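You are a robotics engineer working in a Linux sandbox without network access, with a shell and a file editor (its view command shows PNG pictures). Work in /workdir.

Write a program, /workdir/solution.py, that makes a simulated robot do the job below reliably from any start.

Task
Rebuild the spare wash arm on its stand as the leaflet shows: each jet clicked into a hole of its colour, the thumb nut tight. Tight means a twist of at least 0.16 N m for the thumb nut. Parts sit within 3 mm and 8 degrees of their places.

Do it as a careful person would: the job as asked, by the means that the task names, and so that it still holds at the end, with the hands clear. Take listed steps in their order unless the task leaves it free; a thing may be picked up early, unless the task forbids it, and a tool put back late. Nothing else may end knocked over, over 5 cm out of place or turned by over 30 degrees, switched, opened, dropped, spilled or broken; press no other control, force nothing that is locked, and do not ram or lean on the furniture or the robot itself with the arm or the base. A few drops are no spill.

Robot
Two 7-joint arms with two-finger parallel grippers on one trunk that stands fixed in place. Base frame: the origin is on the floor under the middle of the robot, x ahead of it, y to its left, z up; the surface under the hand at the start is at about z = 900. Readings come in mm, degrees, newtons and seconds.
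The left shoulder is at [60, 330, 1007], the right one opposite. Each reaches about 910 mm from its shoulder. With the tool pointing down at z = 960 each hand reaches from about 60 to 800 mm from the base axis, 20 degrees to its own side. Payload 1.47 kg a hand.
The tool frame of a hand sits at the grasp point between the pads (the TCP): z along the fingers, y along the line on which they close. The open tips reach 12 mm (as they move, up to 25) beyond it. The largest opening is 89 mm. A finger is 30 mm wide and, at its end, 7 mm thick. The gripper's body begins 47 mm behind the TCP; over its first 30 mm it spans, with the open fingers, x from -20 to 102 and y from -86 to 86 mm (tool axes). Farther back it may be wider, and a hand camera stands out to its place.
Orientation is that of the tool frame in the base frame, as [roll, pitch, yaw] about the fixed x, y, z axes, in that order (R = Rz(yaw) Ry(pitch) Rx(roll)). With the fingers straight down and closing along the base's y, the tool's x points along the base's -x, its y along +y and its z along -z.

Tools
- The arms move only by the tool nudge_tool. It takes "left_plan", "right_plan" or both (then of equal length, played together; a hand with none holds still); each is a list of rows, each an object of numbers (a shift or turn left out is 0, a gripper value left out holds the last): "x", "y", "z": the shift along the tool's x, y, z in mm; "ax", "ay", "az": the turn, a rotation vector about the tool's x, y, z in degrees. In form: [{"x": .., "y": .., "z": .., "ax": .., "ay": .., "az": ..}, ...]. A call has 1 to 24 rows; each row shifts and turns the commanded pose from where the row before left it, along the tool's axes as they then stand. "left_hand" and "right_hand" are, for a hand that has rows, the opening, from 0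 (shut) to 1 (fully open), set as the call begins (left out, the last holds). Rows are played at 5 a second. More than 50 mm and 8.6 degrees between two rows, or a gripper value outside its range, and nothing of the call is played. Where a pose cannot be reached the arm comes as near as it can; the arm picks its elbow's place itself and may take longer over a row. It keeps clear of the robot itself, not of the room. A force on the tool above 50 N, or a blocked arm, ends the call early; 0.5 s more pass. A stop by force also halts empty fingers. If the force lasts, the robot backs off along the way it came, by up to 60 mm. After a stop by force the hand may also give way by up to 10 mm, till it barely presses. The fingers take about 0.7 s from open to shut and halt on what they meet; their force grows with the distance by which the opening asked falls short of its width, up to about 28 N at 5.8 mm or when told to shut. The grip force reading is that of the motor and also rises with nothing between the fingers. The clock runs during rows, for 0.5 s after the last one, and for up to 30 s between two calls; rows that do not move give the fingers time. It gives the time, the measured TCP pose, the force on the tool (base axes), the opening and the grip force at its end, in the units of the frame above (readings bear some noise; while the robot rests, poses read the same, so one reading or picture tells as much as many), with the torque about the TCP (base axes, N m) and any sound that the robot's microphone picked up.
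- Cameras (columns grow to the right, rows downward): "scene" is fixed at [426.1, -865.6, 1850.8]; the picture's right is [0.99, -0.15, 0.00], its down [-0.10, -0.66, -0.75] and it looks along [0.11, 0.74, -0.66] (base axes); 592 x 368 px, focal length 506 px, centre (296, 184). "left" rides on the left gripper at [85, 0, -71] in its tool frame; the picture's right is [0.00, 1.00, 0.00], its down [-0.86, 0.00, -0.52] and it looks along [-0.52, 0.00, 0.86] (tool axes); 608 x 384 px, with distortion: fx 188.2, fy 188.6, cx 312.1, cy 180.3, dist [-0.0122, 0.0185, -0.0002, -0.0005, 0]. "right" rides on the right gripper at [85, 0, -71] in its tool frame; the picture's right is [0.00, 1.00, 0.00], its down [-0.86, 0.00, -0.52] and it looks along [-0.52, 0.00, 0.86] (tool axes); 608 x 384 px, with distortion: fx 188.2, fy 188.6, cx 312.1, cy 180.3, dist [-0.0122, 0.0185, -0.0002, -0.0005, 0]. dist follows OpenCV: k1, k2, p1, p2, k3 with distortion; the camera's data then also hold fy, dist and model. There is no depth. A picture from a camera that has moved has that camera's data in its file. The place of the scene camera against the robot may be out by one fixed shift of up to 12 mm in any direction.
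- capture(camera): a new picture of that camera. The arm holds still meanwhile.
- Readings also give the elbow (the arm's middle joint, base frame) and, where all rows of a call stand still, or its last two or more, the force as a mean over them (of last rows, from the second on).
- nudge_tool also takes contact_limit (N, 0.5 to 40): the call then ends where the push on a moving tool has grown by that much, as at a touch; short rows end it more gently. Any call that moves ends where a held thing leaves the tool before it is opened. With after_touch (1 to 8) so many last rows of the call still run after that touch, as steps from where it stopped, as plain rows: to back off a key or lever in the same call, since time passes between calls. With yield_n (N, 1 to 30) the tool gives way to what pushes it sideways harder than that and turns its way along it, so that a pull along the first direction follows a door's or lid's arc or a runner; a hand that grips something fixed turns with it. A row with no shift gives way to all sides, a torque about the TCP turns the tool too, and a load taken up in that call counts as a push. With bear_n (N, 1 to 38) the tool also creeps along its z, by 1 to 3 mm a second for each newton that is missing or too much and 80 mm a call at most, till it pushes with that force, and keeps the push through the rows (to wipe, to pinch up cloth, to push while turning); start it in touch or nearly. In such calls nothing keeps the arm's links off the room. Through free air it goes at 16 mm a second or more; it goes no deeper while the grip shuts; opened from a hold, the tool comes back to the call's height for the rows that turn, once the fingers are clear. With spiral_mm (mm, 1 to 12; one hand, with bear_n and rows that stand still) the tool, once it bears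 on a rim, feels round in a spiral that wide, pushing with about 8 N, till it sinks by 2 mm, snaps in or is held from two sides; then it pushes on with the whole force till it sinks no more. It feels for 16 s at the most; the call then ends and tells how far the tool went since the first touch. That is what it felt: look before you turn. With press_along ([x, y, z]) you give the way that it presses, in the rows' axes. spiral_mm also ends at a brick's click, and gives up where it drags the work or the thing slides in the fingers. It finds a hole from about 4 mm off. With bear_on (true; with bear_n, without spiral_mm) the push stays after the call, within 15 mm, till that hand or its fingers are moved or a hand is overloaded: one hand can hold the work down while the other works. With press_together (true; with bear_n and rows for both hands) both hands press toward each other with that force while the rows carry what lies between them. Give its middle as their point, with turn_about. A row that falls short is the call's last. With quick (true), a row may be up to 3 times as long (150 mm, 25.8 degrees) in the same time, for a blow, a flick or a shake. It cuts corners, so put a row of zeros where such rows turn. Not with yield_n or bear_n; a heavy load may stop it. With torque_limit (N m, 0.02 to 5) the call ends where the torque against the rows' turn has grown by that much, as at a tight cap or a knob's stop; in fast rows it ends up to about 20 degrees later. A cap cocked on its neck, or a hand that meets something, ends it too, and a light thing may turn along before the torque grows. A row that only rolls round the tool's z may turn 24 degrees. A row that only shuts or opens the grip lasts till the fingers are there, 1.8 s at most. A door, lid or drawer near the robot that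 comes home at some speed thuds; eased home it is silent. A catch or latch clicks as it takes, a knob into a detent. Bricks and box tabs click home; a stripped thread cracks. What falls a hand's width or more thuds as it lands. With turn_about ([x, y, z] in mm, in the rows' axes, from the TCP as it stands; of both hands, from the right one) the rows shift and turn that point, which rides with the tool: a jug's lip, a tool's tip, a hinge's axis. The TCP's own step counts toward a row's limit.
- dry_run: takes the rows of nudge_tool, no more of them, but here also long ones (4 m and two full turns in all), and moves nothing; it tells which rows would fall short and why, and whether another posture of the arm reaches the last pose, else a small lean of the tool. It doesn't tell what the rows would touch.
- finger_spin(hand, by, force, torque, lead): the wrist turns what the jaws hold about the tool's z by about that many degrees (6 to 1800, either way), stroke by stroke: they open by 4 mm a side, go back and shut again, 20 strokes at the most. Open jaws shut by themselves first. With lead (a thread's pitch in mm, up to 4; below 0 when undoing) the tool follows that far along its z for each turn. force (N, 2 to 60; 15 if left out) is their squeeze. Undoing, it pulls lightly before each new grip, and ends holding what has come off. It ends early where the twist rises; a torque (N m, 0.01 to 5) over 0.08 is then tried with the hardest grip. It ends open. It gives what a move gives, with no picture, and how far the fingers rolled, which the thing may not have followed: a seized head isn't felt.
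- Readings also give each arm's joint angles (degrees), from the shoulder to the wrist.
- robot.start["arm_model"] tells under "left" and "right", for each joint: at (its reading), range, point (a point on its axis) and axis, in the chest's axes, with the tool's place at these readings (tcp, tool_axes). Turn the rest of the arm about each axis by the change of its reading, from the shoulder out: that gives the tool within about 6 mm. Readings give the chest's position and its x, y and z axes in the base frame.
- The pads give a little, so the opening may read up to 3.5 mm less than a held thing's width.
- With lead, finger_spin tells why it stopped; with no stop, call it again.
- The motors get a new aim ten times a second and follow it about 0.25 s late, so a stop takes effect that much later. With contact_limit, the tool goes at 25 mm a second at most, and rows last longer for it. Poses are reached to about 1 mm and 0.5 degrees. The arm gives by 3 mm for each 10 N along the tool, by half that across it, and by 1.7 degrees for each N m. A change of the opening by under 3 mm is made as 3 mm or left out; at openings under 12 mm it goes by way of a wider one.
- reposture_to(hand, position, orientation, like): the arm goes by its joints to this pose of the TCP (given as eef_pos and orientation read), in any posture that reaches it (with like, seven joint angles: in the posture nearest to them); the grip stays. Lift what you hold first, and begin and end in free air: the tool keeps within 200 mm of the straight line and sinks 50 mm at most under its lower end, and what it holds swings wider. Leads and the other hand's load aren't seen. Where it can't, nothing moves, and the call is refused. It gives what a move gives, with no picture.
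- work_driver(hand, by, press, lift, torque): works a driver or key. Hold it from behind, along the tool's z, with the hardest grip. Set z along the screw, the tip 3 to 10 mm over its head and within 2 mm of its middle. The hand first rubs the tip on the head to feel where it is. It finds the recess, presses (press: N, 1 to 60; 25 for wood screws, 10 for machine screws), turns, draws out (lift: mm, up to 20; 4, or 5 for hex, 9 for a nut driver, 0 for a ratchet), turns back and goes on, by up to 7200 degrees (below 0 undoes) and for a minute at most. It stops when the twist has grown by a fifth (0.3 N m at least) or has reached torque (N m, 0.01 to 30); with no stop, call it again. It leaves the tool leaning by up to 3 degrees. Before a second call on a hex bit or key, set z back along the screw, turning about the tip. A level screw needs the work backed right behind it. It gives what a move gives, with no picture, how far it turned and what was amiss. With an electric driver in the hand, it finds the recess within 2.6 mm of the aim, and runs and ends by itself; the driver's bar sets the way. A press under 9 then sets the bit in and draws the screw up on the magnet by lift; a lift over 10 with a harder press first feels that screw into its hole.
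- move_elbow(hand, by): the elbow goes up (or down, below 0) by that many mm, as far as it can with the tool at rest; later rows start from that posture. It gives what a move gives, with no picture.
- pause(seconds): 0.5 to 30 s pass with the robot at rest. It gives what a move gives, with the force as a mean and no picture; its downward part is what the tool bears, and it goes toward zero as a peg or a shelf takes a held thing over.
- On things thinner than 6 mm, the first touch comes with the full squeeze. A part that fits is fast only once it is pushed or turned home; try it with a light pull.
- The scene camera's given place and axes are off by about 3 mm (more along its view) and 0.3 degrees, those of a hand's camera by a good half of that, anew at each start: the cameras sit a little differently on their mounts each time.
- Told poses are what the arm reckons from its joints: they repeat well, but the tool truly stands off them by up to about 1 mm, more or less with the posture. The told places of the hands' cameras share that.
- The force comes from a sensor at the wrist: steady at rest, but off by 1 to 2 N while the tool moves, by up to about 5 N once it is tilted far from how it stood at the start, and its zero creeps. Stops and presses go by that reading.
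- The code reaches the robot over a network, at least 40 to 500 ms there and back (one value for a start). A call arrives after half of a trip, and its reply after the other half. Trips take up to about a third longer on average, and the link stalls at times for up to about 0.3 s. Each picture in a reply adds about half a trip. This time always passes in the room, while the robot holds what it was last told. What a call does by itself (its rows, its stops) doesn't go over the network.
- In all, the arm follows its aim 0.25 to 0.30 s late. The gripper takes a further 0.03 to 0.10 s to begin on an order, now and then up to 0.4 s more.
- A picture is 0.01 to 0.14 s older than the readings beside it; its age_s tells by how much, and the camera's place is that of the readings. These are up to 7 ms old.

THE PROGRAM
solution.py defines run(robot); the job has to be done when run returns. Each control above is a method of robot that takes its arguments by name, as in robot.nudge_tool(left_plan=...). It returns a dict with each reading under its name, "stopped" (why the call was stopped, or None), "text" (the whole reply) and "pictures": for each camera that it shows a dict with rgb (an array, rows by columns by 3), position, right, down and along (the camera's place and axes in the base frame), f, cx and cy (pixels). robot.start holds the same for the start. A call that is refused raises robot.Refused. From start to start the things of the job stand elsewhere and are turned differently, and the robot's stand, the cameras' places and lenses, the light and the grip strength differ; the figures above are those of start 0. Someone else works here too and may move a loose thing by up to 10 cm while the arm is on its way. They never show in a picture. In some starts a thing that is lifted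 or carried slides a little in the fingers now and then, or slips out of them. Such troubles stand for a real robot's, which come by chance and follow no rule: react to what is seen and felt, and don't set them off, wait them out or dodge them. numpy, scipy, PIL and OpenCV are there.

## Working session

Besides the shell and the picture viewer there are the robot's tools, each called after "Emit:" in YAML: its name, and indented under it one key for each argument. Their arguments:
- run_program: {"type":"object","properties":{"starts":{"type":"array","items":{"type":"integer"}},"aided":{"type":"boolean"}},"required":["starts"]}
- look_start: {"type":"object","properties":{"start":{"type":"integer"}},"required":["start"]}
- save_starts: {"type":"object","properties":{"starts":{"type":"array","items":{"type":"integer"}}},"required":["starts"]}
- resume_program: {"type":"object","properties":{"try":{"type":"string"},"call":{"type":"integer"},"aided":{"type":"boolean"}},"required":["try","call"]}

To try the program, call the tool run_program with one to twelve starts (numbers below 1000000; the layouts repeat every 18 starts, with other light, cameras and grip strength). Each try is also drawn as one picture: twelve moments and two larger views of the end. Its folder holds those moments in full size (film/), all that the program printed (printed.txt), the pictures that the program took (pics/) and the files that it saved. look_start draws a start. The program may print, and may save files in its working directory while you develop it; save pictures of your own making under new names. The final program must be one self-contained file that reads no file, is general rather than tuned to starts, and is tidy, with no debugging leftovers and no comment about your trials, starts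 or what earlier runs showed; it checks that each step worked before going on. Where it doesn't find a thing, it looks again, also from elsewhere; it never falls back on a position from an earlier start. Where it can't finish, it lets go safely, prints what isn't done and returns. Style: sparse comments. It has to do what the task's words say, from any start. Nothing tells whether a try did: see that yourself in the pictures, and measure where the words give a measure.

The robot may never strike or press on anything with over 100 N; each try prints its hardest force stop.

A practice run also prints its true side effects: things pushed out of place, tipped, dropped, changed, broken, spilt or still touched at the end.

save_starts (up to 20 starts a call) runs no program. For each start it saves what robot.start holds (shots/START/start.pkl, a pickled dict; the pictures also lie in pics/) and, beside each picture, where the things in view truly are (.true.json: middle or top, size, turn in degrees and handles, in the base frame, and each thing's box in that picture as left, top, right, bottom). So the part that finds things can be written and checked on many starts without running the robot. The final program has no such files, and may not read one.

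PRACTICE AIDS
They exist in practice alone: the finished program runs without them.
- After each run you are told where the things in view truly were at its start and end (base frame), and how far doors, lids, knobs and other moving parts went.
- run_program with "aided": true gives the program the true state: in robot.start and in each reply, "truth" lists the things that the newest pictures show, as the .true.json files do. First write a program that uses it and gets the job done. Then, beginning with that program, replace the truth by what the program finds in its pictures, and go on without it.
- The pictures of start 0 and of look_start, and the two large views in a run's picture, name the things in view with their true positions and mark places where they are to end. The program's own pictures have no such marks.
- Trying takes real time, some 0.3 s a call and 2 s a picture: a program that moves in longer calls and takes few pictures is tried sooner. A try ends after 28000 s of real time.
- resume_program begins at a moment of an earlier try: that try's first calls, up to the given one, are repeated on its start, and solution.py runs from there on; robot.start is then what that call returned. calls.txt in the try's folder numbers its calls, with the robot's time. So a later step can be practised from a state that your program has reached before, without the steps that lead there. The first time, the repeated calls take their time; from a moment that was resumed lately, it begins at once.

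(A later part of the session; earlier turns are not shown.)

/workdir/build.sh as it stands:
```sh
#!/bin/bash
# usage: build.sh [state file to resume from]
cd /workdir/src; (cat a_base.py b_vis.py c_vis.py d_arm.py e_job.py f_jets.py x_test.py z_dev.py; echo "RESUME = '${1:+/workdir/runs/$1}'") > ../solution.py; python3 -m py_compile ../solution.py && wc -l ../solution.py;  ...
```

```bash
cd /workdir; cat src/e_job.py
```

```text
class Slipped(Trouble):
    """The held thing has left the fingers."""


CAMERA, CAMERA_LEAN = np.array([85., 0., -71.]), 31
SURVEY = {'left': ((520, 380), (520, 170)), 'right': ((520, -30), (530, -240))}
WIDER_SURVEY = {'left': ((640, 400), (640, 200), (420, 330), (420, 90), (560, -20)),
                'right': ((640, -110), (640, -330), (420, -330), (400, -90), (470, 110), (500, 300))}


class Bench:
    """Moving about and looking."""

    def __init__(self, robot):
        self.link = Link(robot)
        self.left, self.right = Hand(self.link, 'left'), Hand(self.link, 'right')
        self.scene = Scene(TABLE)

    def state(self, hand):
        return hand.pose, hand.read('joint angles')

    def try_travel(self, hand, point, axes, opening=None, but=None):
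        for _ in range(3):
            balls = np.r_[gripper_balls(hand.opening), hand.load]
            if opening is not None and abs(opening - hand.opening) > 3:
                balls = np.r_[balls, gripper_balls(opening)]
            found = self.scene.route(hand, self.state(hand), (point, axes), balls, but)
            if not found:
                return False
            for stop, long_way in found[0]:
                halted = hand.move(*stop, long_way=long_way, opening=opening)
                self.check_hold(hand)
                if halted or norm(hand.point - stop[0]) > 10:
                    note('travel fell short', stop[0], hand.point, hand.read('joint angles'))  #D
                    break
            else:
                return True
        return False

    def travel(self, hand, point, axes, opening=None, but=None):
        if not self.try_travel(hand, point, axes, opening, but):
            self.unwind(hand)
            if not self.try_travel(hand, point, axes, opening, but):
                raise Trouble(f'the {hand.side} hand finds no clear way')

    def unwind(self, hand):
        """Back to the ready pose with the elbow up."""
        note('unwind', hand.side, hand.point, hand.read('joint angles'))  #D
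        point, axes = hand.ready
        if not self.try_travel(hand, point, axes):
            hand.rise(self.scene.table + 190)
            hand.move(point, stride=30)
        orientation = Rotation.from_matrix(axes).as_euler('xyz', degrees=True).tolist()
        for _ in range(2):
            try:
                self.link.call('reposture_to', hand=hand.side, position=point.tolist(), orientation=orientation,
                               like=[-16 * hand.out, -30, 0, 124, 0, 70, 0])
                break
            except self.link.robot.Refused as e:
                note('REFUSED', e)  #D
                hand.move(point, axes)
                self.link.call('move_elbow', hand=hand.side, by=200)
        note('unwound', hand.read('joint angles'))  #D
        self.check_hold(hand)

    def check_hold(self, hand):
        if len(hand.load) and hand.opening < 5:
            hand.load = hand.load[:0]
            raise Slipped('a part slipped out of the fingers')

    def park(self, hand):
        if norm(hand.point - hand.rest[0]) > 20:
            self.travel(hand, *hand.rest)

    def use(self, hand):
        """Clear the bench for this hand and reckon heights its way."""
        self.park(self.right if hand is self.left else self.left)
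        self.scene.table = hand.table
        return hand

    def overlook(self, hand, eye):
        """A picture straight down from that place, or None where the hand cannot go."""
        balls = np.r_[gripper_balls(hand.opening if len(hand.load) else 89), hand.load]
        for extra, swing in product((0, 25, 50), (0, .5, 1)):
            axes = tool(swing * hand.bearing(eye), CAMERA_LEAN)
            pose = eye + extra * UP - axes @ CAMERA, axes
            if self.scene.clearance([pose], balls)[0] > 10:
                if self.try_travel(hand, *pose, None if len(hand.load) else 89):
                    return hand.look()

    def survey(self, hand, places):
        self.use(hand)
        views = []
        for place in places[hand.side]:
            view = self.overlook(hand, at(place, self.scene.table + 300))
            if view is None:
                self.unwind(hand)
                view = self.overlook(hand, at(place, self.scene.table + 300))
            views += [view] if view else []
        return views

    def free_spots(self, hand, xs, ys):
        """Places on the bare table with their distance to the nearest thing."""
        spots = np.array([(x, y, self.scene.table) for x in xs for y in ys], float)
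        room = self.scene.room(spots)
        worth = np.minimum(room, 110) - .15 * abs(np.linalg.norm(spots - hand.chain.shoulder, axis=1) - 450)
        return [spots[i] for i in np.argsort(-worth) if room[i] > 45]

    def find_stand(self, hand, views):
        rough = find_stand(views, self.scene.table, workspace(1.5))
        if rough is None:
            rough = find_stand(views + self.survey(hand, WIDER_SURVEY), self.scene.table, workspace(1.5))
        if rough is None:
            raise Trouble('the stand is not found')
        self.scene.stand = rough

    def centre_stand(self, hand):
        scene = self.scene
        for height in (255, 290, 255):
            view = self.overlook(hand, scene.stand + height * UP)
            rough = view and find_stand([view], scene.table, Sheet(scene.stand, 200, 1.5))
            if rough is None:
                self.find_stand(hand, self.survey(hand, SURVEY))
            elif apart(rough, scene.stand) > 12:
                scene.stand = rough
            else:
                exact = centre_stand(view, rough)
                scene.stand = rough if exact is None else exact
                if exact is not None:
                    break
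        truth('stand', scene.stand)  #D

    def find_arm(self, views):
        found = find_bar(views, self.scene.table + BAR_TOP)
        found = found and refine_bar(views, *found, 12)
        if found:
            self.scene.bar = Box(*found, BAR_HALF)
        return bool(found)

    def touch_table(self, hand):
        for spot in self.free_spots(hand, (350, 380), range(0, 400 * hand.out, 40 * hand.out))[:3]:
            axes = tool(hand.bearing(spot))
            self.travel(hand, spot + 55 * UP, axes, 0)
            touched = hand.feel(spot + 5 * UP, force=3)
            height = hand.point[2] - reach(0)
            hand.rise(spot[2] + 60)
            if touched:
                return height
        raise Trouble('the table top is not found')

    def calibrate(self, hand, views):
        """Correct the camera's mount from pictures of the wash arm taken with the wrist turned."""
        scene = self.scene
        hand.table = scene.table = self.touch_table(self.use(hand))
        for height in (150, 190, 150):
            spot = min((scene.hole(-95), scene.hole(95)), key=lambda p: apart(p, hand.chain.shoulder))
            spot = spot - max(0, apart(spot, hand.chain.shoulder) - 580) * heading(hand.bearing(spot))
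            close = []
            for roll in (120, 0, -120):
                if self.try_travel(hand, at(spot, scene.table + height), tool(hand.bearing(spot) + roll), 89):
                    close.append(hand.look())
            fix = calibrate(close + views, scene.hole(0), scene.bar.angle) if len(close) > 1 else None
            note('fix', hand.side, hand.table, fix)  #D
            if fix is not None:
                hand.fix[:] = fix
                return
            views = self.survey(hand, SURVEY)
            self.find_arm(views + close)
        raise Trouble(f'the {hand.side} camera cannot be calibrated')

    def get_bearings(self):
        for hand in (self.right, self.left):
            self.travel(hand, *hand.rest)
        views = {hand: self.survey(hand, SURVEY) for hand in (self.left, self.right)}
        every = views[self.left] + views[self.right]
        if not self.find_arm(every) and not self.find_arm(every + self.survey(self.left, WIDER_SURVEY)):
            raise Trouble('the wash arm is not found')
        self.find_stand(self.left, every)
        for hand in (self.right, self.left):
            self.calibrate(hand, views[hand])
        self.find_arm(every)
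        self.find_stand(self.left, every)
        self.list_jets(views[self.right])
        self.list_parts(every[:3])
        self.centre_stand(self.left)

    def list_parts(self, views):
        scene, sheet = self.scene, workspace(1.5)
        scene.parts_tray = find_parts_tray(views, scene.table) or scene.parts_tray
        allowed = sheet.distance(scene.stand) > 30
        if ARM not in scene.mounted:
            allowed &= scene.bar.outside(sheet.points(0)) > 12
        scene.parts = {}
        for part in (BUSH, NUT, ROSE, RING):
            centre = None if part in scene.mounted else find_part(views, part, scene.table, sheet, allowed)
            if centre is not None:
                scene.parts[part] = at(centre, scene.floor(centre) + part.height)
                allowed &= sheet.distance(centre) > 25
                truth(part.name, centre)  #D

    def jet_blobs(self, views, colour, point):
        """The pixels round a jet, without those where something may hide it."""
        scene, blobs = self.scene, []
        for view in views:
            if view.sees(point, 8) > .9 and apart(view.eye, point) < 1.1 * (view.eye[2] - point[2]):
                blob = Blob(view, colour, point)
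                hidden = view.free[blob.where] < 1
                if scene.block is not None and scene.block.outside(point) > 0:
                    hidden |= scene.block.outside(blob.level(scene.table + BLOCK_TOP)) < 0
                blob.ignore(hidden & (blob.cover < .5))
                blob.ignore(scene.bar.outside(blob.level(scene.bar_top)) < (6 if ARM in scene.mounted else 0))
                if blob.weight.mean() > .4:
                    blobs.append(blob)
        return blobs

    def measure_jet(self, views, colour, spot):
        scene = self.scene
        if scene.block is not None and scene.block.outside(spot) < -6:
            head = at(spot, scene.table + BLOCK_TOP + HEAD)
            blobs = self.jet_blobs(views, colour, head)
            score, head, axis = upright_jet(blobs, head) if blobs else (0, head, -UP)
            if score > .72:
                return Jet(colour, head, axis, racked=True)
        blobs = self.jet_blobs(views, colour, at(spot, scene.table + 13))
        if blobs:
            score, head, axis = loose_jet(blobs, at(spot, scene.table + 13), scene.table)
            if score > .6 and 2 < head[2] - scene.table < 40:
                return Jet(colour, head, axis)

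    def list_jets(self, views):
        scene = self.scene
        scene.block = find_jet_tray(views, scene.table) or scene.block
        scene.jets = []
        for colour in COLOURS:
            for spot in jet_spots(views, colour, scene.table + 18):
                jet = self.measure_jet(views, colour, spot)
                if jet and all(norm(jet.head - other.head) > 12 for other in scene.jets):
                    scene.jets.append(jet)
        note('jets', [jet.colour[0] + 'LR'[jet.racked] for jet in scene.jets])  #D

    def bear(self, hands, limit, enough):
        """Push straight down, hands level, until enough() or the force limit; then ease off."""
        rest = np.array([hand.force()[2] for hand in hands])
        start = np.array([hand.point[2] for hand in hands])
        depths, sunk, pushes = np.zeros((3, len(hands)))

        def shift(heights, rows, still):
            return self.link.call('nudge_tool', **{
                f'{hand.side}_plan': [dict(zip('xyz', map(float, hand.axes[2] * dz / rows)))] * rows + [{}] * still
                for hand, dz in zip(hands, heights)})['stopped']

        while depths.max() < 75 and pushes.max() < limit and not enough():
            steps = np.clip((limit + 2 - pushes.max()) / 3.5, 1.2, 5) + np.clip(sunk.mean() - sunk, -3, 3)
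            depths += steps
            if shift(-steps, 2, 2):
                break
            pushes = np.array([hand.read('mean force')[2] for hand in hands]) - rest
            sunk = start - [hand.point[2] for hand in hands]
        note('bear', pushes, depths, sunk, [hand.read('mean force')[:2] for hand in hands])  #D
        lowest = [hand.point for hand in hands]
        shift(depths, int(depths.max() / 5) + 1, 0)
        return lowest, pushes.min()


def holding_pose(part, foot, yaw, lean):
    """Tool pose for holding a round part by its rim, its foot at that point."""
    axes, aside = tool(yaw, lean), -10 * min(1, lean / 20)
    tips = part.height - part.thick + {ARM: 10, NUT: 5}.get(part, 1.5) + (15 + aside) * np.sin(np.radians(lean))
    return foot + tips * UP - axes @ [aside, 0, reach(2 * part.radius)], axes


def turned(pose, centre, angle, drop=0.):
    rotation = turn(angle * UP)
    return centre + rotation @ (pose[0] - centre) - drop * UP, rotation @ pose[1]


class Hub(Bench):
    """The left hand's work: the parts on the spindle."""

    def roomy_angle(self, jets):
        """The arm's angle on the stand that leaves these jets the most room."""
        def worth(angle):
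            bar = Box(self.scene.stand, angle, BAR_HALF)
            return sum(min(bar.outside(jet.head), 80) for jet in jets) - .5 * abs(angle - 98)

        return max(range(70, 121, 2), key=worth)

    def plan_part(self, part, foot):
        """A grasp, and the yaw at which that grasp puts the part on the spindle."""
        hand, scene = self.left, self.scene
        balls = gripper_balls(2 * part.radius + 16)
        over, seat = scene.stand + (SPINDLE_TOP + 12) * UP, scene.stand + (part.seat + 10) * UP
        swings = sorted(range(-120, 121, 15), key=abs)
        if part is ARM:
            yaws = [scene.bar.angle + flip + skew for flip in (0, 180) for skew in (0, -15, 15)]
            spin = self.roomy_angle([jet for jet in scene.jets if not jet.racked]) - scene.bar.angle
        else:
            yaws = [hand.bearing(foot) + swing for swing in swings]

        def cost(option):
            lean, yaw = option
            skew = abs(wrap(yaw - scene.bar.angle, 180)) if part is ARM else 0
            return (lean / 8 + abs(wrap(yaw - hand.bearing(foot))) / 40 + skew / 5
                    + scene.overreach(holding_pose(part, foot, yaw, lean)) / 25)

        for slack, (lean, yaw) in product((4, 1), sorted(product((0, 10, 20, 30, 40), yaws), key=cost)):
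            grasp = holding_pose(part, foot, yaw, lean)
            above = grasp[0] + (part.thick + 22) * UP, grasp[1]
            if scene.clearance(between(above, grasp, 12), balls, part, slack).min() < .5:
                continue
            ends = [yaw + spin, yaw + spin + 180] if part is ARM else [hand.bearing(over) + s for s in swings[:5]]
            ends = [end for end in ends if hand.chain.in_reach(*holding_pose(part, over + 12 * UP, end, lean))]
            there = ends and scene.route(hand, self.state(hand), above, balls)
            if not there or not hand.chain.in_reach(*grasp):
                continue
            for end in ends:
                top, bottom = holding_pose(part, over, end, lean), holding_pose(part, seat, end, lean)
                carried = scene.route(hand, there[1], top, balls, part)
                rest = between(top, bottom)
                if part is NUT:
                    rest += [turned(bottom, seat, a) for a in [*range(0, 60, 8), *range(48, -60, -8)]]
                if carried and hand.chain.follow(carried[1][1], rest, scene.table) is not None:
                    return yaw, lean, end

    def see_part(self, part):
        """The part's foot in a new picture, if it is still about where it was."""
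        scene, view = self.scene, self.left.look()
        if part is ARM:
            found = refine_bar([view], scene.hole(0), scene.bar.angle)
            if found and abs(found[1] - scene.bar.angle) < 4:
                scene.bar = Box(*found, BAR_HALF)
                return at(found[0], scene.table)
            return None
        top = centre_part(view, part, scene.parts[part], 8)
        if top is not None:
            scene.parts[part] = top
            return top - part.height * UP

    def search_part(self, part):
        views = []
        for places in (SURVEY, WIDER_SURVEY):
            views += self.survey(self.left, places)
            found = ARM in self.scene.mounted or self.find_arm(views)
            self.list_parts(views)
            if found if part is ARM else part in self.scene.parts:
                return
        raise Trouble(f'the {part.name} is not found')

    def pick_part(self, part):
        """Lift the part; gives the pose over the spindle and its foot in the tool frame, or None."""
        hand, scene = self.left, self.scene
        if part is not ARM and part not in scene.parts:
            return None
        foot = at(scene.bar.centre, scene.table) if part is ARM else scene.parts[part] - part.height * UP
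        plan = self.plan_part(part, foot)
        if not plan:
            self.unwind(hand)
            plan = self.plan_part(part, foot)
        if not plan:
            raise Trouble(f'the {part.name} cannot be reached')
        yaw, lean, end = plan
        note('plan', part.name, wrap(yaw), lean, wrap(end))  #D
        point, axes = holding_pose(part, foot, yaw, lean)
        self.travel(hand, point + (part.thick + 22) * UP, axes, 2 * part.radius + 16)
        foot = self.see_part(part)
        if foot is None:
            return None
        truth(part.name, foot)  #D
        point = holding_pose(part, foot, yaw, lean)[0]
        hand.settle(point + (part.thick + 4) * UP, axes, .7, contact_limit=5)
        blocked = hand.feel(point, axes) and hand.point[2] > point[2] + 3
        if not blocked:
            hand.settle(point, axes, .6, contact_limit=5)
            hand.grip(0)
        if blocked or abs(hand.opening + 1.5 - 2 * part.radius) > 4.5:
            note('missed', blocked, hand.opening)  #D
            hand.grip(2 * part.radius + 16)
            hand.rise(point[2] + part.thick + 25)
            return None
        held = (foot - hand.point) @ hand.axes * [1, 0, 1]
        if part is ARM:
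            hand.carry([scene.bar.point((s, 0), scene.table + 16) for s in range(-180, 181, 15)], 18)
            self.arm_in_hand = heading(scene.bar.angle) @ hand.axes
            scene.bar = Box((-999, 0), 0, BAR_HALF)
        else:
            hand.carry([foot + part.height / 2 * UP, *(foot + 6 * UP + (part.radius - 6) * circle(6))],
                       max(7, part.height / 2))
            del scene.parts[part]
        hand.rise(point[2] + part.thick + 24)
        self.check_hold(hand)
        return tool(end, lean), held

    def check_in_hand(self, view, part, held):
        """Where the part's foot now is in the tool frame."""
        foot = view.tcp + view.axes @ held
        seen = held_part(view, part, foot + part.height * UP)
        seen = None if seen is None else seen - part.height * UP
        note('in hand', part.name, None if seen is None else seen - foot)  #D
        return held if seen is None else (seen - view.tcp) @ view.axes

    def put_on(self, part, axes, held):
        """Lower the held part over the spindle; tells whether it went down."""
        hand, scene = self.left, self.scene

        def place(height):
            return scene.stand + height * UP - axes @ held

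        def height():
            return (hand.point + hand.axes @ held)[2] - scene.table

        if part is ARM:
            self.travel(hand, place(SPINDLE_TOP + 25) - [100, 0, 0], axes)
        for _ in range(3):
            self.travel(hand, place(SPINDLE_TOP + 12), axes)
            view = hand.look()
            stand = find_stand([view], scene.table, Sheet(scene.stand, 200, 1.5))
            if stand is None or apart(stand, scene.stand) < 6:
                break
            self.centre_stand(hand)
        held = self.check_in_hand(view, part, held)
        truth(part.name, view.tcp + view.axes @ held, foot=True)  #D
        goal, enough = {RING: (50, 56), ARM: (48, 58), BUSH: (62, 86), ROSE: (85, 95), NUT: (108, 117)}[part]
        hand.settle(place(SPINDLE_TOP + 3), axes, contact_limit=4)
        for _ in range(4):
            hand.feel(at(hand.point, place(goal)[2]), axes)
            note('lowered', part.name, height(), hand.read('contact_force'))  #D
            self.check_hold(hand)
            if height() < enough:
                return True
            hand.play([{}] * 3, bear_n=10, spiral_mm=4, press_along=(-hand.axes[2]).tolist())
            note('spiral', height(), hand.point + hand.axes @ held - scene.stand)  #D
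        hand.rise(place(SPINDLE_TOP + 15)[2])
        return False

    def mount(self, part):
        hand, scene = self.left, self.scene
        for _ in range(6):
            try:
                hold = self.pick_part(part)
                for _ in range(3 if hold else 0):
                    if self.put_on(part, *hold):
                        return self.finish_part(part, hold[1])
                    self.centre_stand(hand)
                if hold:
                    raise Trouble(f'the {part.name} does not go on the spindle')
            except Slipped:
                note('SLIPPED', part.name)  #D
            self.search_part(part)
        raise Trouble(f'the {part.name} cannot be picked up')

    def finish_part(self, part, held):
        hand, scene = self.left, self.scene
        if part is NUT:
            self.screw_down(held)
        if part is ARM:
            angle = azimuth(hand.axes @ self.arm_in_hand) % 180
            scene.bar = Box(scene.stand, angle, BAR_HALF)
        hand.grip(2 * part.radius + 14)
        if part is BUSH:
            self.press_bush()
        scene.mounted.append(part)
        hand.rise(scene.table + SPINDLE_TOP + 42)

    def press_bush(self):
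        """Press the flange home with a fingertip on each side of the spindle."""
        hand, scene = self.left, self.scene
        axes, seated = hand.axes, scene.table + BUSH.seat + BUSH.height
        corner = axes @ [-15 * min(1, abs(axes[2, 0]) / .1), 0, reach(20)]
        hand.rise(hand.point[2] + BUSH.thick + 4)
        hand.settle(at(scene.stand, hand.point[2]) - corner * [1, 1, 0], axes, 1, opening=20, contact_limit=4)
        hand.grip(20)
        for limit in (30, 42):
            hand.feel(at(hand.point, seated - corner[2] - 2))
            lowest = self.bear([hand], limit, lambda: False)[0][0]
            note('bush top', lowest[2] + corner[2] - seated)  #D
            if lowest[2] + corner[2] < seated + 1.8:
                return
        raise Trouble('the hub bush does not go home')

    def twist(self, centre):
        """Torque that the nut takes, in N m."""
        hand = self.left
        return hand.read('ft_torque')[2] + np.cross(hand.point - centre, hand.read('contact_force'))[2] / 1000

    def swing(self, centre, sense, step, most, drop=0., **options):
        """Turn the hand about the spindle as far as the arm comfortably goes; gives the angle and any stop."""
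        hand = self.left
        upright = hand.axes[2, 2] < -.997
        step = step if upright else min(step, 8)
        poses, joints = [hand.pose], hand.read('joint angles')
        for angle in np.arange(step, most + 1, step):
            pose = turned(hand.pose, centre, sense * angle, drop * angle / 360)
            joints = hand.chain.follow(joints, [pose], self.scene.table)
            if joints is None or hand.chain.margin(joints) < 12 and angle > 30:
                break
            poses.append(pose)
        rows = [{'az': float(-sense * step), 'z': drop * step / 360}] * (len(poses) - 1) if upright else rows_of(poses)
        stop = hand.play(rows, **options)
        planned = step * len(rows)
        short = sense * azimuth((poses[-1][1] @ hand.axes.T)[:, 0]) % 360
        return planned - (short if short <= planned + 5 and stop else 0), stop

    def tighten(self, centre):
        """Twist slowly with a fresh grip; tells whether the nut is tight."""
        hand = self.left
        hand.grip(2 * NUT.radius + 10)
        self.swing(centre, 1, 8, 32)
        hand.play([{}] * 2)
        rest = self.twist(centre)
        hand.grip(0)
        for _ in range(14):
            hand.play(rows_of([hand.pose, turned(hand.pose, centre, -2.5)]) + [{}] * 2)
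            note('twist', round(self.twist(centre) - rest, 3))  #D
            if self.twist(centre) - rest > .27:
                return True
        return False

    def screw_down(self, held):
        hand, scene = self.left, self.scene
        foot = hand.point + hand.axes @ held
        lean, start, done = np.degrees(np.arcsin(hand.axes[2, 0])), foot[2], 0
        seat = scene.table + NUT.seat
        while done < 10 * 360:
            far = start - PITCH * (done + 320) / 360 > seat + 1.5
            angle, stop = self.swing(foot, -1, 23 if far else 10, 322, PITCH, torque_limit=.12)
            done += max(angle, 20)
            note('stroke', angle, done, stop, hand.read('ft_torque'), hand.read('contact_force'))  #D
            if stop and self.tighten(foot):
                if done < 3 * 360:
                    raise Trouble('the thumb nut binds before it is down')
                return
            hand.grip(2 * NUT.radius + 10)
            self.swing(foot, 1, 23, 322)
            foot[2] = max(start - PITCH * done / 360, seat)
            hand.settle(*holding_pose(NUT, foot, azimuth(hand.axes[:, 0]), round(lean / 10) * 10), .7)
            hand.grip(0)
            if abs(hand.opening + 1.5 - 2 * NUT.radius) > 4.5:
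                hand.grip(50)
                hand.rise(scene.table + SPINDLE_TOP + 42)
                raise Slipped('the thumb nut has come off')
        raise Trouble('the thumb nut does not get tight')
```

```bash
cd /workdir; cat src/d_arm.py src/x_test.py src/z_dev.py; cat pr.sh
```

```text
class Chain:
    """The arm's kinematics, used to foresee which paths it can follow."""

    def __init__(self, start, side):
        model = start['arm_model'][side]
        chest, origin = np.array(start['chest axes'], float).T, np.array(start['chest position'], float)
        self.zero, self.limits = np.array(model['at'], float), np.array(model['range'], float)
        self.points = np.array(model['point']) @ chest.T + origin
        self.axes = np.array([unit(chest @ axis) for axis in model['axis']])
        self.tcp = chest @ model['tcp'] + origin
        self.tool = Rotation.from_matrix(chest @ np.array(model['tool_axes']).T).as_matrix()
        self.shoulder = self.points[0]

    def forward(self, joints):
        rotation, shift, points, axes = np.eye(3), np.zeros(3), [], []
        for point, axis, angle in zip(self.points, self.axes, joints - self.zero):
            points.append(rotation @ point + shift)
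            axes.append(rotation @ axis)
            rotation = rotation @ turn(axis * angle)
            shift = points[-1] - rotation @ point
        return rotation @ self.tcp + shift, rotation @ self.tool, np.array(points), np.array(axes)

    def in_reach(self, point, axes):
        flange = point - 247 * axes[:, 2] - self.shoulder
        along = flange @ axes[:, 2]
        return 190 < np.hypot(np.sqrt(max(flange @ flange - along ** 2, 0)) - 76, along) < 634

    def solve(self, joints, point, axes):
        for _ in range(10):
            tcp, rotation, points, hinges = self.forward(joints)
            error = np.r_[point - tcp, 200 * cv2.Rodrigues(axes @ rotation.T)[0][:, 0]]
            if abs(error).max() < .7:
                return joints, points
            jacobian = np.vstack([np.cross(hinges, tcp - points).T, 200 * hinges.T])
            step = jacobian.T @ np.linalg.solve(jacobian @ jacobian.T + 25 * np.eye(6), error)
            joints = joints + np.degrees(step) * min(1, .3 / abs(step).max())
        return None, None

    def follow(self, joints, poses, table):
        """Joint angles at the end of these poses, or None where the arm would be strained, whipped or low."""
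        margin = min(5, self.margin(joints) - 1)
        twists = np.maximum([50, 115], abs(joints[[2, 4]]) + 8)
        for pose in poses:
            before, (joints, points) = joints, self.solve(joints, *pose)
            if (joints is None or self.margin(joints) < margin or (abs(joints[[2, 4]]) > twists).any()
                    or abs(joints - before)[:6].max() > 20 or norm(points[4] - self.shoulder) > 641
                    or points[3, 2] < table + 150 or points[4, 2] < table + 115):
                return None
        return joints

    def margin(self, joints):
        return min((joints - self.limits[:, 0]).min(), (self.limits[:, 1] - joints).min())


def between(start, goal, stride=45., long_way=False):
    """Poses along a straight line, short enough for one row each."""
    change = start[1].T @ goal[1]
    swing = np.cross(UP, change[:, 2])
    swing = unit(swing) * np.degrees(np.arctan2(norm(swing), change[2, 2]))
    roll = azimuth((turn(-swing) @ change)[:, 0])
    if long_way:
        roll -= np.copysign(360, roll)
    count = int(max(1, np.ceil(norm(goal[0] - start[0]) / stride), np.ceil(np.hypot(norm(swing), roll) / 8)))
    return [(start[0] + (goal[0] - start[0]) * f, start[1] @ turn(swing * f) @ turn(UP * roll * f))
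            for f in np.linspace(0, 1, count + 1)]


def rows_of(poses):
    return [dict(zip(('x', 'y', 'z', 'ax', 'ay', 'az'), map(float, [*a.T @ (q - p), *turn_of(a.T @ b)])))
            for (p, a), (q, b) in zip(poses, poses[1:])]


def gripper_balls(opening):
    """The gripper as rows of x, y, z and radius in the tool frame."""
    tip, half = reach(opening), opening / 2
    balls = [(x, side * y, tip - back, 0) for side in (-1, 1) for x in (-15, -7.5, 0, 7.5, 15)
             for y in (half, half + 7.5) for back in (0, 8)]
    balls += [(x, side * (half + 4), tip - back, 6) for side in (-1, 1) for x in (-10, 0, 10) for back in (17, 26, 35)]
    balls += [(x, side * (half + out), tip - back, 12) for side in (-1, 1) for x in (-8, 8)
              for back, out in ((46, 5), (58, 16), (72, 31))]
    balls += [(x, y * (half + 28), -62, 17) for x in (-5, 15) for y in np.linspace(-1, 1, 7)]
    balls += [(x, y, -70, 22) for x in (40, 62, 84) for y in (-18, 0, 18)]
    balls += [(0, y, -110, 45) for y in (-35, 0, 35)] + [(55, 0, -105, 42)]
    balls += [(0, 0, z, 58) for z in (-150, -195, -240)]
    return np.array(balls, float)


class Link:
    """Calls the robot and keeps its latest readings."""

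    def __init__(self, robot):
        self.robot, self.last, self.snaps = robot, dict(robot.start), 0

    def call(self, name, **arguments):
        reply = getattr(self.robot, name)(**arguments)
        self.last.update(reply)
        for line in reply['text'].splitlines():
            if line.startswith('heard'):
                self.snaps += line.count('snap')
        trace(self, name, arguments, reply)  #D
        return reply


class Hand:
    def __init__(self, link, side):
        self.link, self.side, self.out = link, side, 1 if side == 'left' else -1
        self.chain = Chain(link.robot.start, side)
        self.fix, self.table = np.zeros(6), TABLE
        self.load, self.origin = np.zeros((0, 4)), None
        self.rest = np.array([340., 470 * self.out, 1150]), tool(25 * self.out, 10)
        self.ready = np.array([430., 220 * self.out, 1120]), tool(-15 * self.out, 15)

    def read(self, name):
        return np.array(self.link.last[f'{self.side}_{name}'], float)

    @property
    def point(self):
        return self.read('eef_pos')

    @property
    def axes(self):
        return Rotation.from_euler('xyz', self.read('orientation'), degrees=True).as_matrix()

    @property
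    def pose(self):
        return self.point, self.axes

    @property
    def opening(self):
        return float(self.read('opening'))

    def bearing(self, point):
        return azimuth(point - self.chain.shoulder)

    def play(self, rows, opening=None, **options):
        """Play rows; gives the reason for a stop, or None."""
        if opening is not None:
            options[f'{self.side}_hand'] = float(np.clip(opening / 89, 0, 1))
        for first in range(0, len(rows), 24):
            stop = self.link.call('nudge_tool', **{f'{self.side}_plan': rows[first:first + 24]}, **options)['stopped']
            if stop:
                return stop

    def move(self, point, axes=None, stride=45., long_way=False, **options):
        goal = point, self.axes if axes is None else axes
        return self.play(rows_of(between(self.pose, goal, stride, long_way)), **options)

    def settle(self, point, axes=None, within=.4, **options):
        """Repeat a short move until the joints' slack is taken up."""
        axes = self.axes if axes is None else axes
        for _ in range(6):
            if norm((self.point - point) * [1, 1, .6]) < within and norm(turn_of(self.axes.T @ axes)) < 1:
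                return None
            stop = self.move(point, axes, 20, **options)
            if stop:
                return stop

    def feel(self, point, axes=None, force=4, stride=5):
        """Move gently; tells whether something was touched on the way."""
        return bool(self.move(point, axes, stride, contact_limit=force))

    def rise(self, z):
        """Straight up to that height, also out of a press."""
        goal, axes = at(self.point, z), self.axes
        for _ in range(5):
            if self.point[2] > z - 2:
                break
            self.move(goal, axes, 12 if z - self.point[2] < 45 else 25)

    def grip(self, opening):
        self.play([{}] * (4 if abs(self.opening - opening) > 25 else 3), opening)
        if opening:
            self.load = np.zeros((0, 4))

    def carry(self, points, radius):
        points = (np.array(points) - self.point) @ self.axes
        self.load, self.origin = np.c_[points, np.full(len(points), radius)], self.pose

    def force(self):
        self.link.call('pause', seconds=.5)
        return self.read('mean force')

    def look(self):
        self.link.call('pause', seconds=.5)
        picture = self.link.call('capture', camera=self.side)['pictures'][self.side]
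        keep(self, picture)  #D
        return View(picture, *self.pose, self.opening, self.fix)


class Jet:
    def __init__(self, colour, head, axis, racked=False):
        self.colour, self.head, self.axis, self.racked = colour, head, axis, racked


class Scene:
    """What is known to stand on the table, and paths round it."""

    def __init__(self, table):
        self.table = table
        self.stand = self.bar = self.block = self.parts_tray = None
        self.parts, self.mounted, self.jets, self.filled = {}, [], [], set()

    @property
    def bar_top(self):
        return self.table + BAR_TOP + (ARM.seat if ARM in self.mounted else 0)

    def hole(self, offset):
        return self.bar.point((offset, 0), self.bar_top)

    def floor(self, point):
        """Height of what lies under a loose thing."""
        if self.block is not None and self.block.outside(point) < 0:
            return self.table + BLOCK_TOP
        if self.parts_tray is not None and self.parts_tray.outside(point) < 0:
            return self.table + TRAY_FLOOR
        return self.table + (BASE_TOP if apart(point, self.stand) < BASE_RADIUS else 0)

    def solids(self, but=None):
        """Upright prisms as (box, rounding, top)."""
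        def post(point, radius, top):
            return Box(point, 0, (0, 0)), radius, top

        def rim(box, half):
            return [(Box(box.point(side * np.eye(2)[k] * (half[k] - 2), 0), box.angle + 90 * k, (0, half[1 - k] - 2)),
                     2, self.table + TRAY_RIM) for side in (-1, 1) for k in (0, 1)]

        table, solids = self.table, []
        if self.stand is not None:
            solids += [post(self.stand, 70, table + BASE_TOP), post(self.stand, 16, table + RING.seat),
                       post(self.stand, 9, table + SPINDLE_TOP)]
            solids += [post(self.stand, part.radius, table + part.seat + part.height) for part in self.mounted]
        if self.bar is not None and but is not ARM:
            solids += [(self.bar, 0, self.bar_top), post(self.bar.centre, ARM.radius, self.bar_top + 4)]
            solids += [post(self.hole(offset), 9, self.bar_top + 15) for offset in self.filled]
        if self.block is not None:
            solids += [(self.block, 0, table + BLOCK_TOP)] + rim(self.block, JET_TRAY_HALF)
        if self.parts_tray is not None:
            solids += [(self.parts_tray, 0, table + TRAY_FLOOR)] + rim(self.parts_tray, PARTS_TRAY_HALF)
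        solids += [post(top, part.radius, top[2]) for part, top in self.parts.items() if part is not but]
        for jet in self.jets:
            if jet is not but:
                for offset, radius in ((-2, 9), (2, 9), (14, 5)):
                    point = jet.head + offset * jet.axis
                    solids.append(post(point, radius, point[2] + (4.5 if jet.racked else radius)))
        return solids

    def room(self, points, but=None):
        """Level distance to the nearest thing."""
        return np.min([box.outside(points) - rounding for box, rounding, _ in self.solids(but)], 0)

    def clearance(self, poses, balls, but=None, slack=0.):
        """Least gap for each pose; slack widens all things sideways."""
        points = np.array([point + balls[:, :3] @ axes.T for point, axes in poses])
        gaps, radii = points[..., 2] - self.table, balls[:, 3]
        middles, bottoms = points.mean(0), points[..., 2].min(0) - radii
        spreads = np.linalg.norm(points - middles, axis=2).max(0) + radii
        for box, rounding, top in self.solids(but):
            near = (bottoms < top + 15) & (box.outside(middles) - spreads < rounding + slack + 15)
            if near.any():
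                side, above = box.outside(points[:, near]) - rounding - slack, points[:, near, 2] - top
                gap = np.hypot(np.maximum(side, 0), np.maximum(above, 0)) + np.minimum(np.maximum(side, above), 0)
                gaps[:, near] = np.minimum(gaps[:, near], gap)
        return np.minimum((gaps - radii).min(1), 15)

    def overreach(self, pose):
        """How far the camera goes past the stand, toward the leaflet that leans behind it."""
        camera = pose[0] + pose[1] @ [102, 0, -62]
        return max(0., camera[0] - self.stand[0] - 90 - .6 * (camera[2] - self.table))

    def path(self, hand, state, stops, balls, but=None):
        """Legs through these poses and the state at the end, or None."""
        (pose, joints), legs = state, []
        ends = self.clearance([pose, stops[-1]], balls, but)
        for index, stop in enumerate(stops):
            need = min(12, ends[0] - 1 if index == 0 else 12, ends[1] - 1 if index == len(stops) - 1 else 12)
            if not hand.chain.in_reach(*stop):
                return None
            for long_way in (False, True):
                after = hand.chain.follow(joints, between(pose, stop, long_way=long_way)[1:], self.table)
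                if after is not None:
                    break
            if after is None or self.clearance(between(pose, stop, 14, long_way), balls, but).min() < need:
                return None
            legs.append((stop, long_way))
            pose, joints = stop, after
        return legs, (pose, joints)

    def route(self, hand, state, goal, balls, but=None):
        """The simplest path that keeps clear: straight, over the top, or by way of the ready pose."""
        def raised(pose, z):
            point = at(pose[0], max(z, pose[0][2]))
            for _ in range(12):
                if hand.chain.in_reach(point, pose[1]):
                    break
                point = point - 10 * heading(hand.bearing(point))
            return point, pose[1]

        start, table = state[0], self.table
        if not hand.chain.in_reach(*goal):
            return None
        low, high = max(start[0][2], goal[0][2], table + 125), table + 205
        for stops in ([], [raised(start, low), raised(goal, low)], [raised(start, high), raised(goal, high)],
                      [raised(start, high), hand.ready, raised(goal, high)]):
            stops = [s for s in stops if norm(s[0] - start[0]) > 1 and norm(s[0] - goal[0]) > 1]
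            found = self.path(hand, state, stops + [goal], balls, but)
            if found:
                return found


_run = run
def run(robot):
    if not RESUME:
        _run(robot)
        return note('END')
    job = restore(robot, RESUME)
    try:
        for part in (RING, ARM, BUSH, ROSE, NUT):
            if part not in job.scene.mounted:
                job.mount(part)
                dump(job)
        for colour in COLOURS:
            if not any(HOLES[o] == colour for o in job.clicked):
                if not job.scene.filled:
                    job.search_jets(colour)
                job.fit_jets(colour)
                dump(job)
    except Trouble as e:
        note('TROUBLE', e)
    for hand in (job.left, job.right):
        job.stand_down(hand)
    note('END')

import pickle as _pk, time as _tm
np.set_printoptions(suppress=True, linewidth=220, precision=1)
_D = dict(n=0, k=0, link=None, t=0)
def _f(x):
    if isinstance(x, (float, np.floating)): return round(float(x), 2)
    if isinstance(x, np.ndarray): return str(x.round(1)).replace('  ', ' ')
    if isinstance(x, (list, tuple)): return '[' + ' '.join(str(_f(y)) for y in x) + ']'
    return x
def note(*a):
    line = ' '.join(['#%d t%.0f' % (_D['n'], _D['t']), *[str(_f(x)) for x in a]])
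    open('log.txt', 'a').write(line + '\n')
    if str(a[0]).isupper(): print(line[:100], flush=True)
def trace(link, name, args, o):
    _D['n'] += 1; _D['link'] = link; _D['t'] = o.get('t', _D['t'])
    ex = [l[:90] for l in o['text'].split('\n') if l.startswith('heard')]
    st = o.get('stopped')
    if ex or (st and 'contact_limit' not in args and 'torque_limit' not in args): note('   >', name, (st or '')[:120], ex)
def keep(hand, pic):
    L = hand.link.last
    _pk.dump(dict(pic=pic, side=hand.side, fix=hand.fix.copy(), read={k: v for k, v in L.items() if k != 'pictures'}), open('p%03d.pkl' % _D['n'], 'wb'))
def _things(name): return [t for t in (_D['link'].last.get('truth') or []) if name in t['name']]
def truth(name, p, foot=False, axis=None):
    name = {'wash arm': 'spare wash'}.get(name, name)
    T = _things(name)
    if not T: return
    t = min(T, key=lambda t: apart(t['centre'], p)); e = np.array(p[:2]) - t['centre'][:2]
    if axis is not None: note('   err', name, p + 6 * axis - t['centre'], 'tilt', round(np.degrees(np.arccos(-axis[2]))), t['tilt'])
    else: note('   err', name, e, *(('dz', p[2] - t['foot_top_z'][0], 'tilt', t['tilt']) if foot else ()))
def dump(job):
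    s = job.scene
    _pk.dump(dict(hands={h.side: (h.fix, h.table) for h in (job.left, job.right)}, stand=s.stand, filled=s.filled, mounted=[p.name for p in s.mounted],
                  boxes={k: b and (b.centre, b.angle, b.half) for k, b in dict(bar=s.bar, block=s.block, parts_tray=s.parts_tray).items()},
                  jets=[(j.colour, j.head, j.axis, j.racked) for j in s.jets], parts={p.name: v for p, v in s.parts.items()}, clicked=job.clicked,
                  start={k: job.link.robot.start[k] for k in ('arm_model', 'chest axes', 'chest position')}), open('state%d.pk' % _D['n'], 'wb'))
def restore(robot, path):
    d = _pk.load(open(path, 'rb')); robot.start.update(d['start']); job = Job(robot); s = job.scene
    P = {p.name: p for p in (RING, ARM, BUSH, ROSE, NUT)}
    for h in (job.left, job.right): h.fix[:], h.table = d['hands'][h.side]
    s.stand, s.filled, s.mounted, job.clicked = d['stand'], d['filled'], [P[n] for n in d['mounted']], d['clicked']
    for k, b in d['boxes'].items(): setattr(s, k, b and Box(*b))
    s.jets = [Jet(*j) for j in d['jets']]; s.parts = {P[n]: v for n, v in d['parts'].items()}
    _D['n'] = int(path.split('state')[-1][:-3])
    return job
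#!/bin/bash
# usage: pr.sh run-folder-prefix [width]
for d in /workdir/runs/$1*; do echo "== $d"; cut -c2-${2:-170} $d/log.txt; done
```

```bash
cd /workdir; ./build.sh
```

```text
2083 ../solution.py
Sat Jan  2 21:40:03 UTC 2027
```

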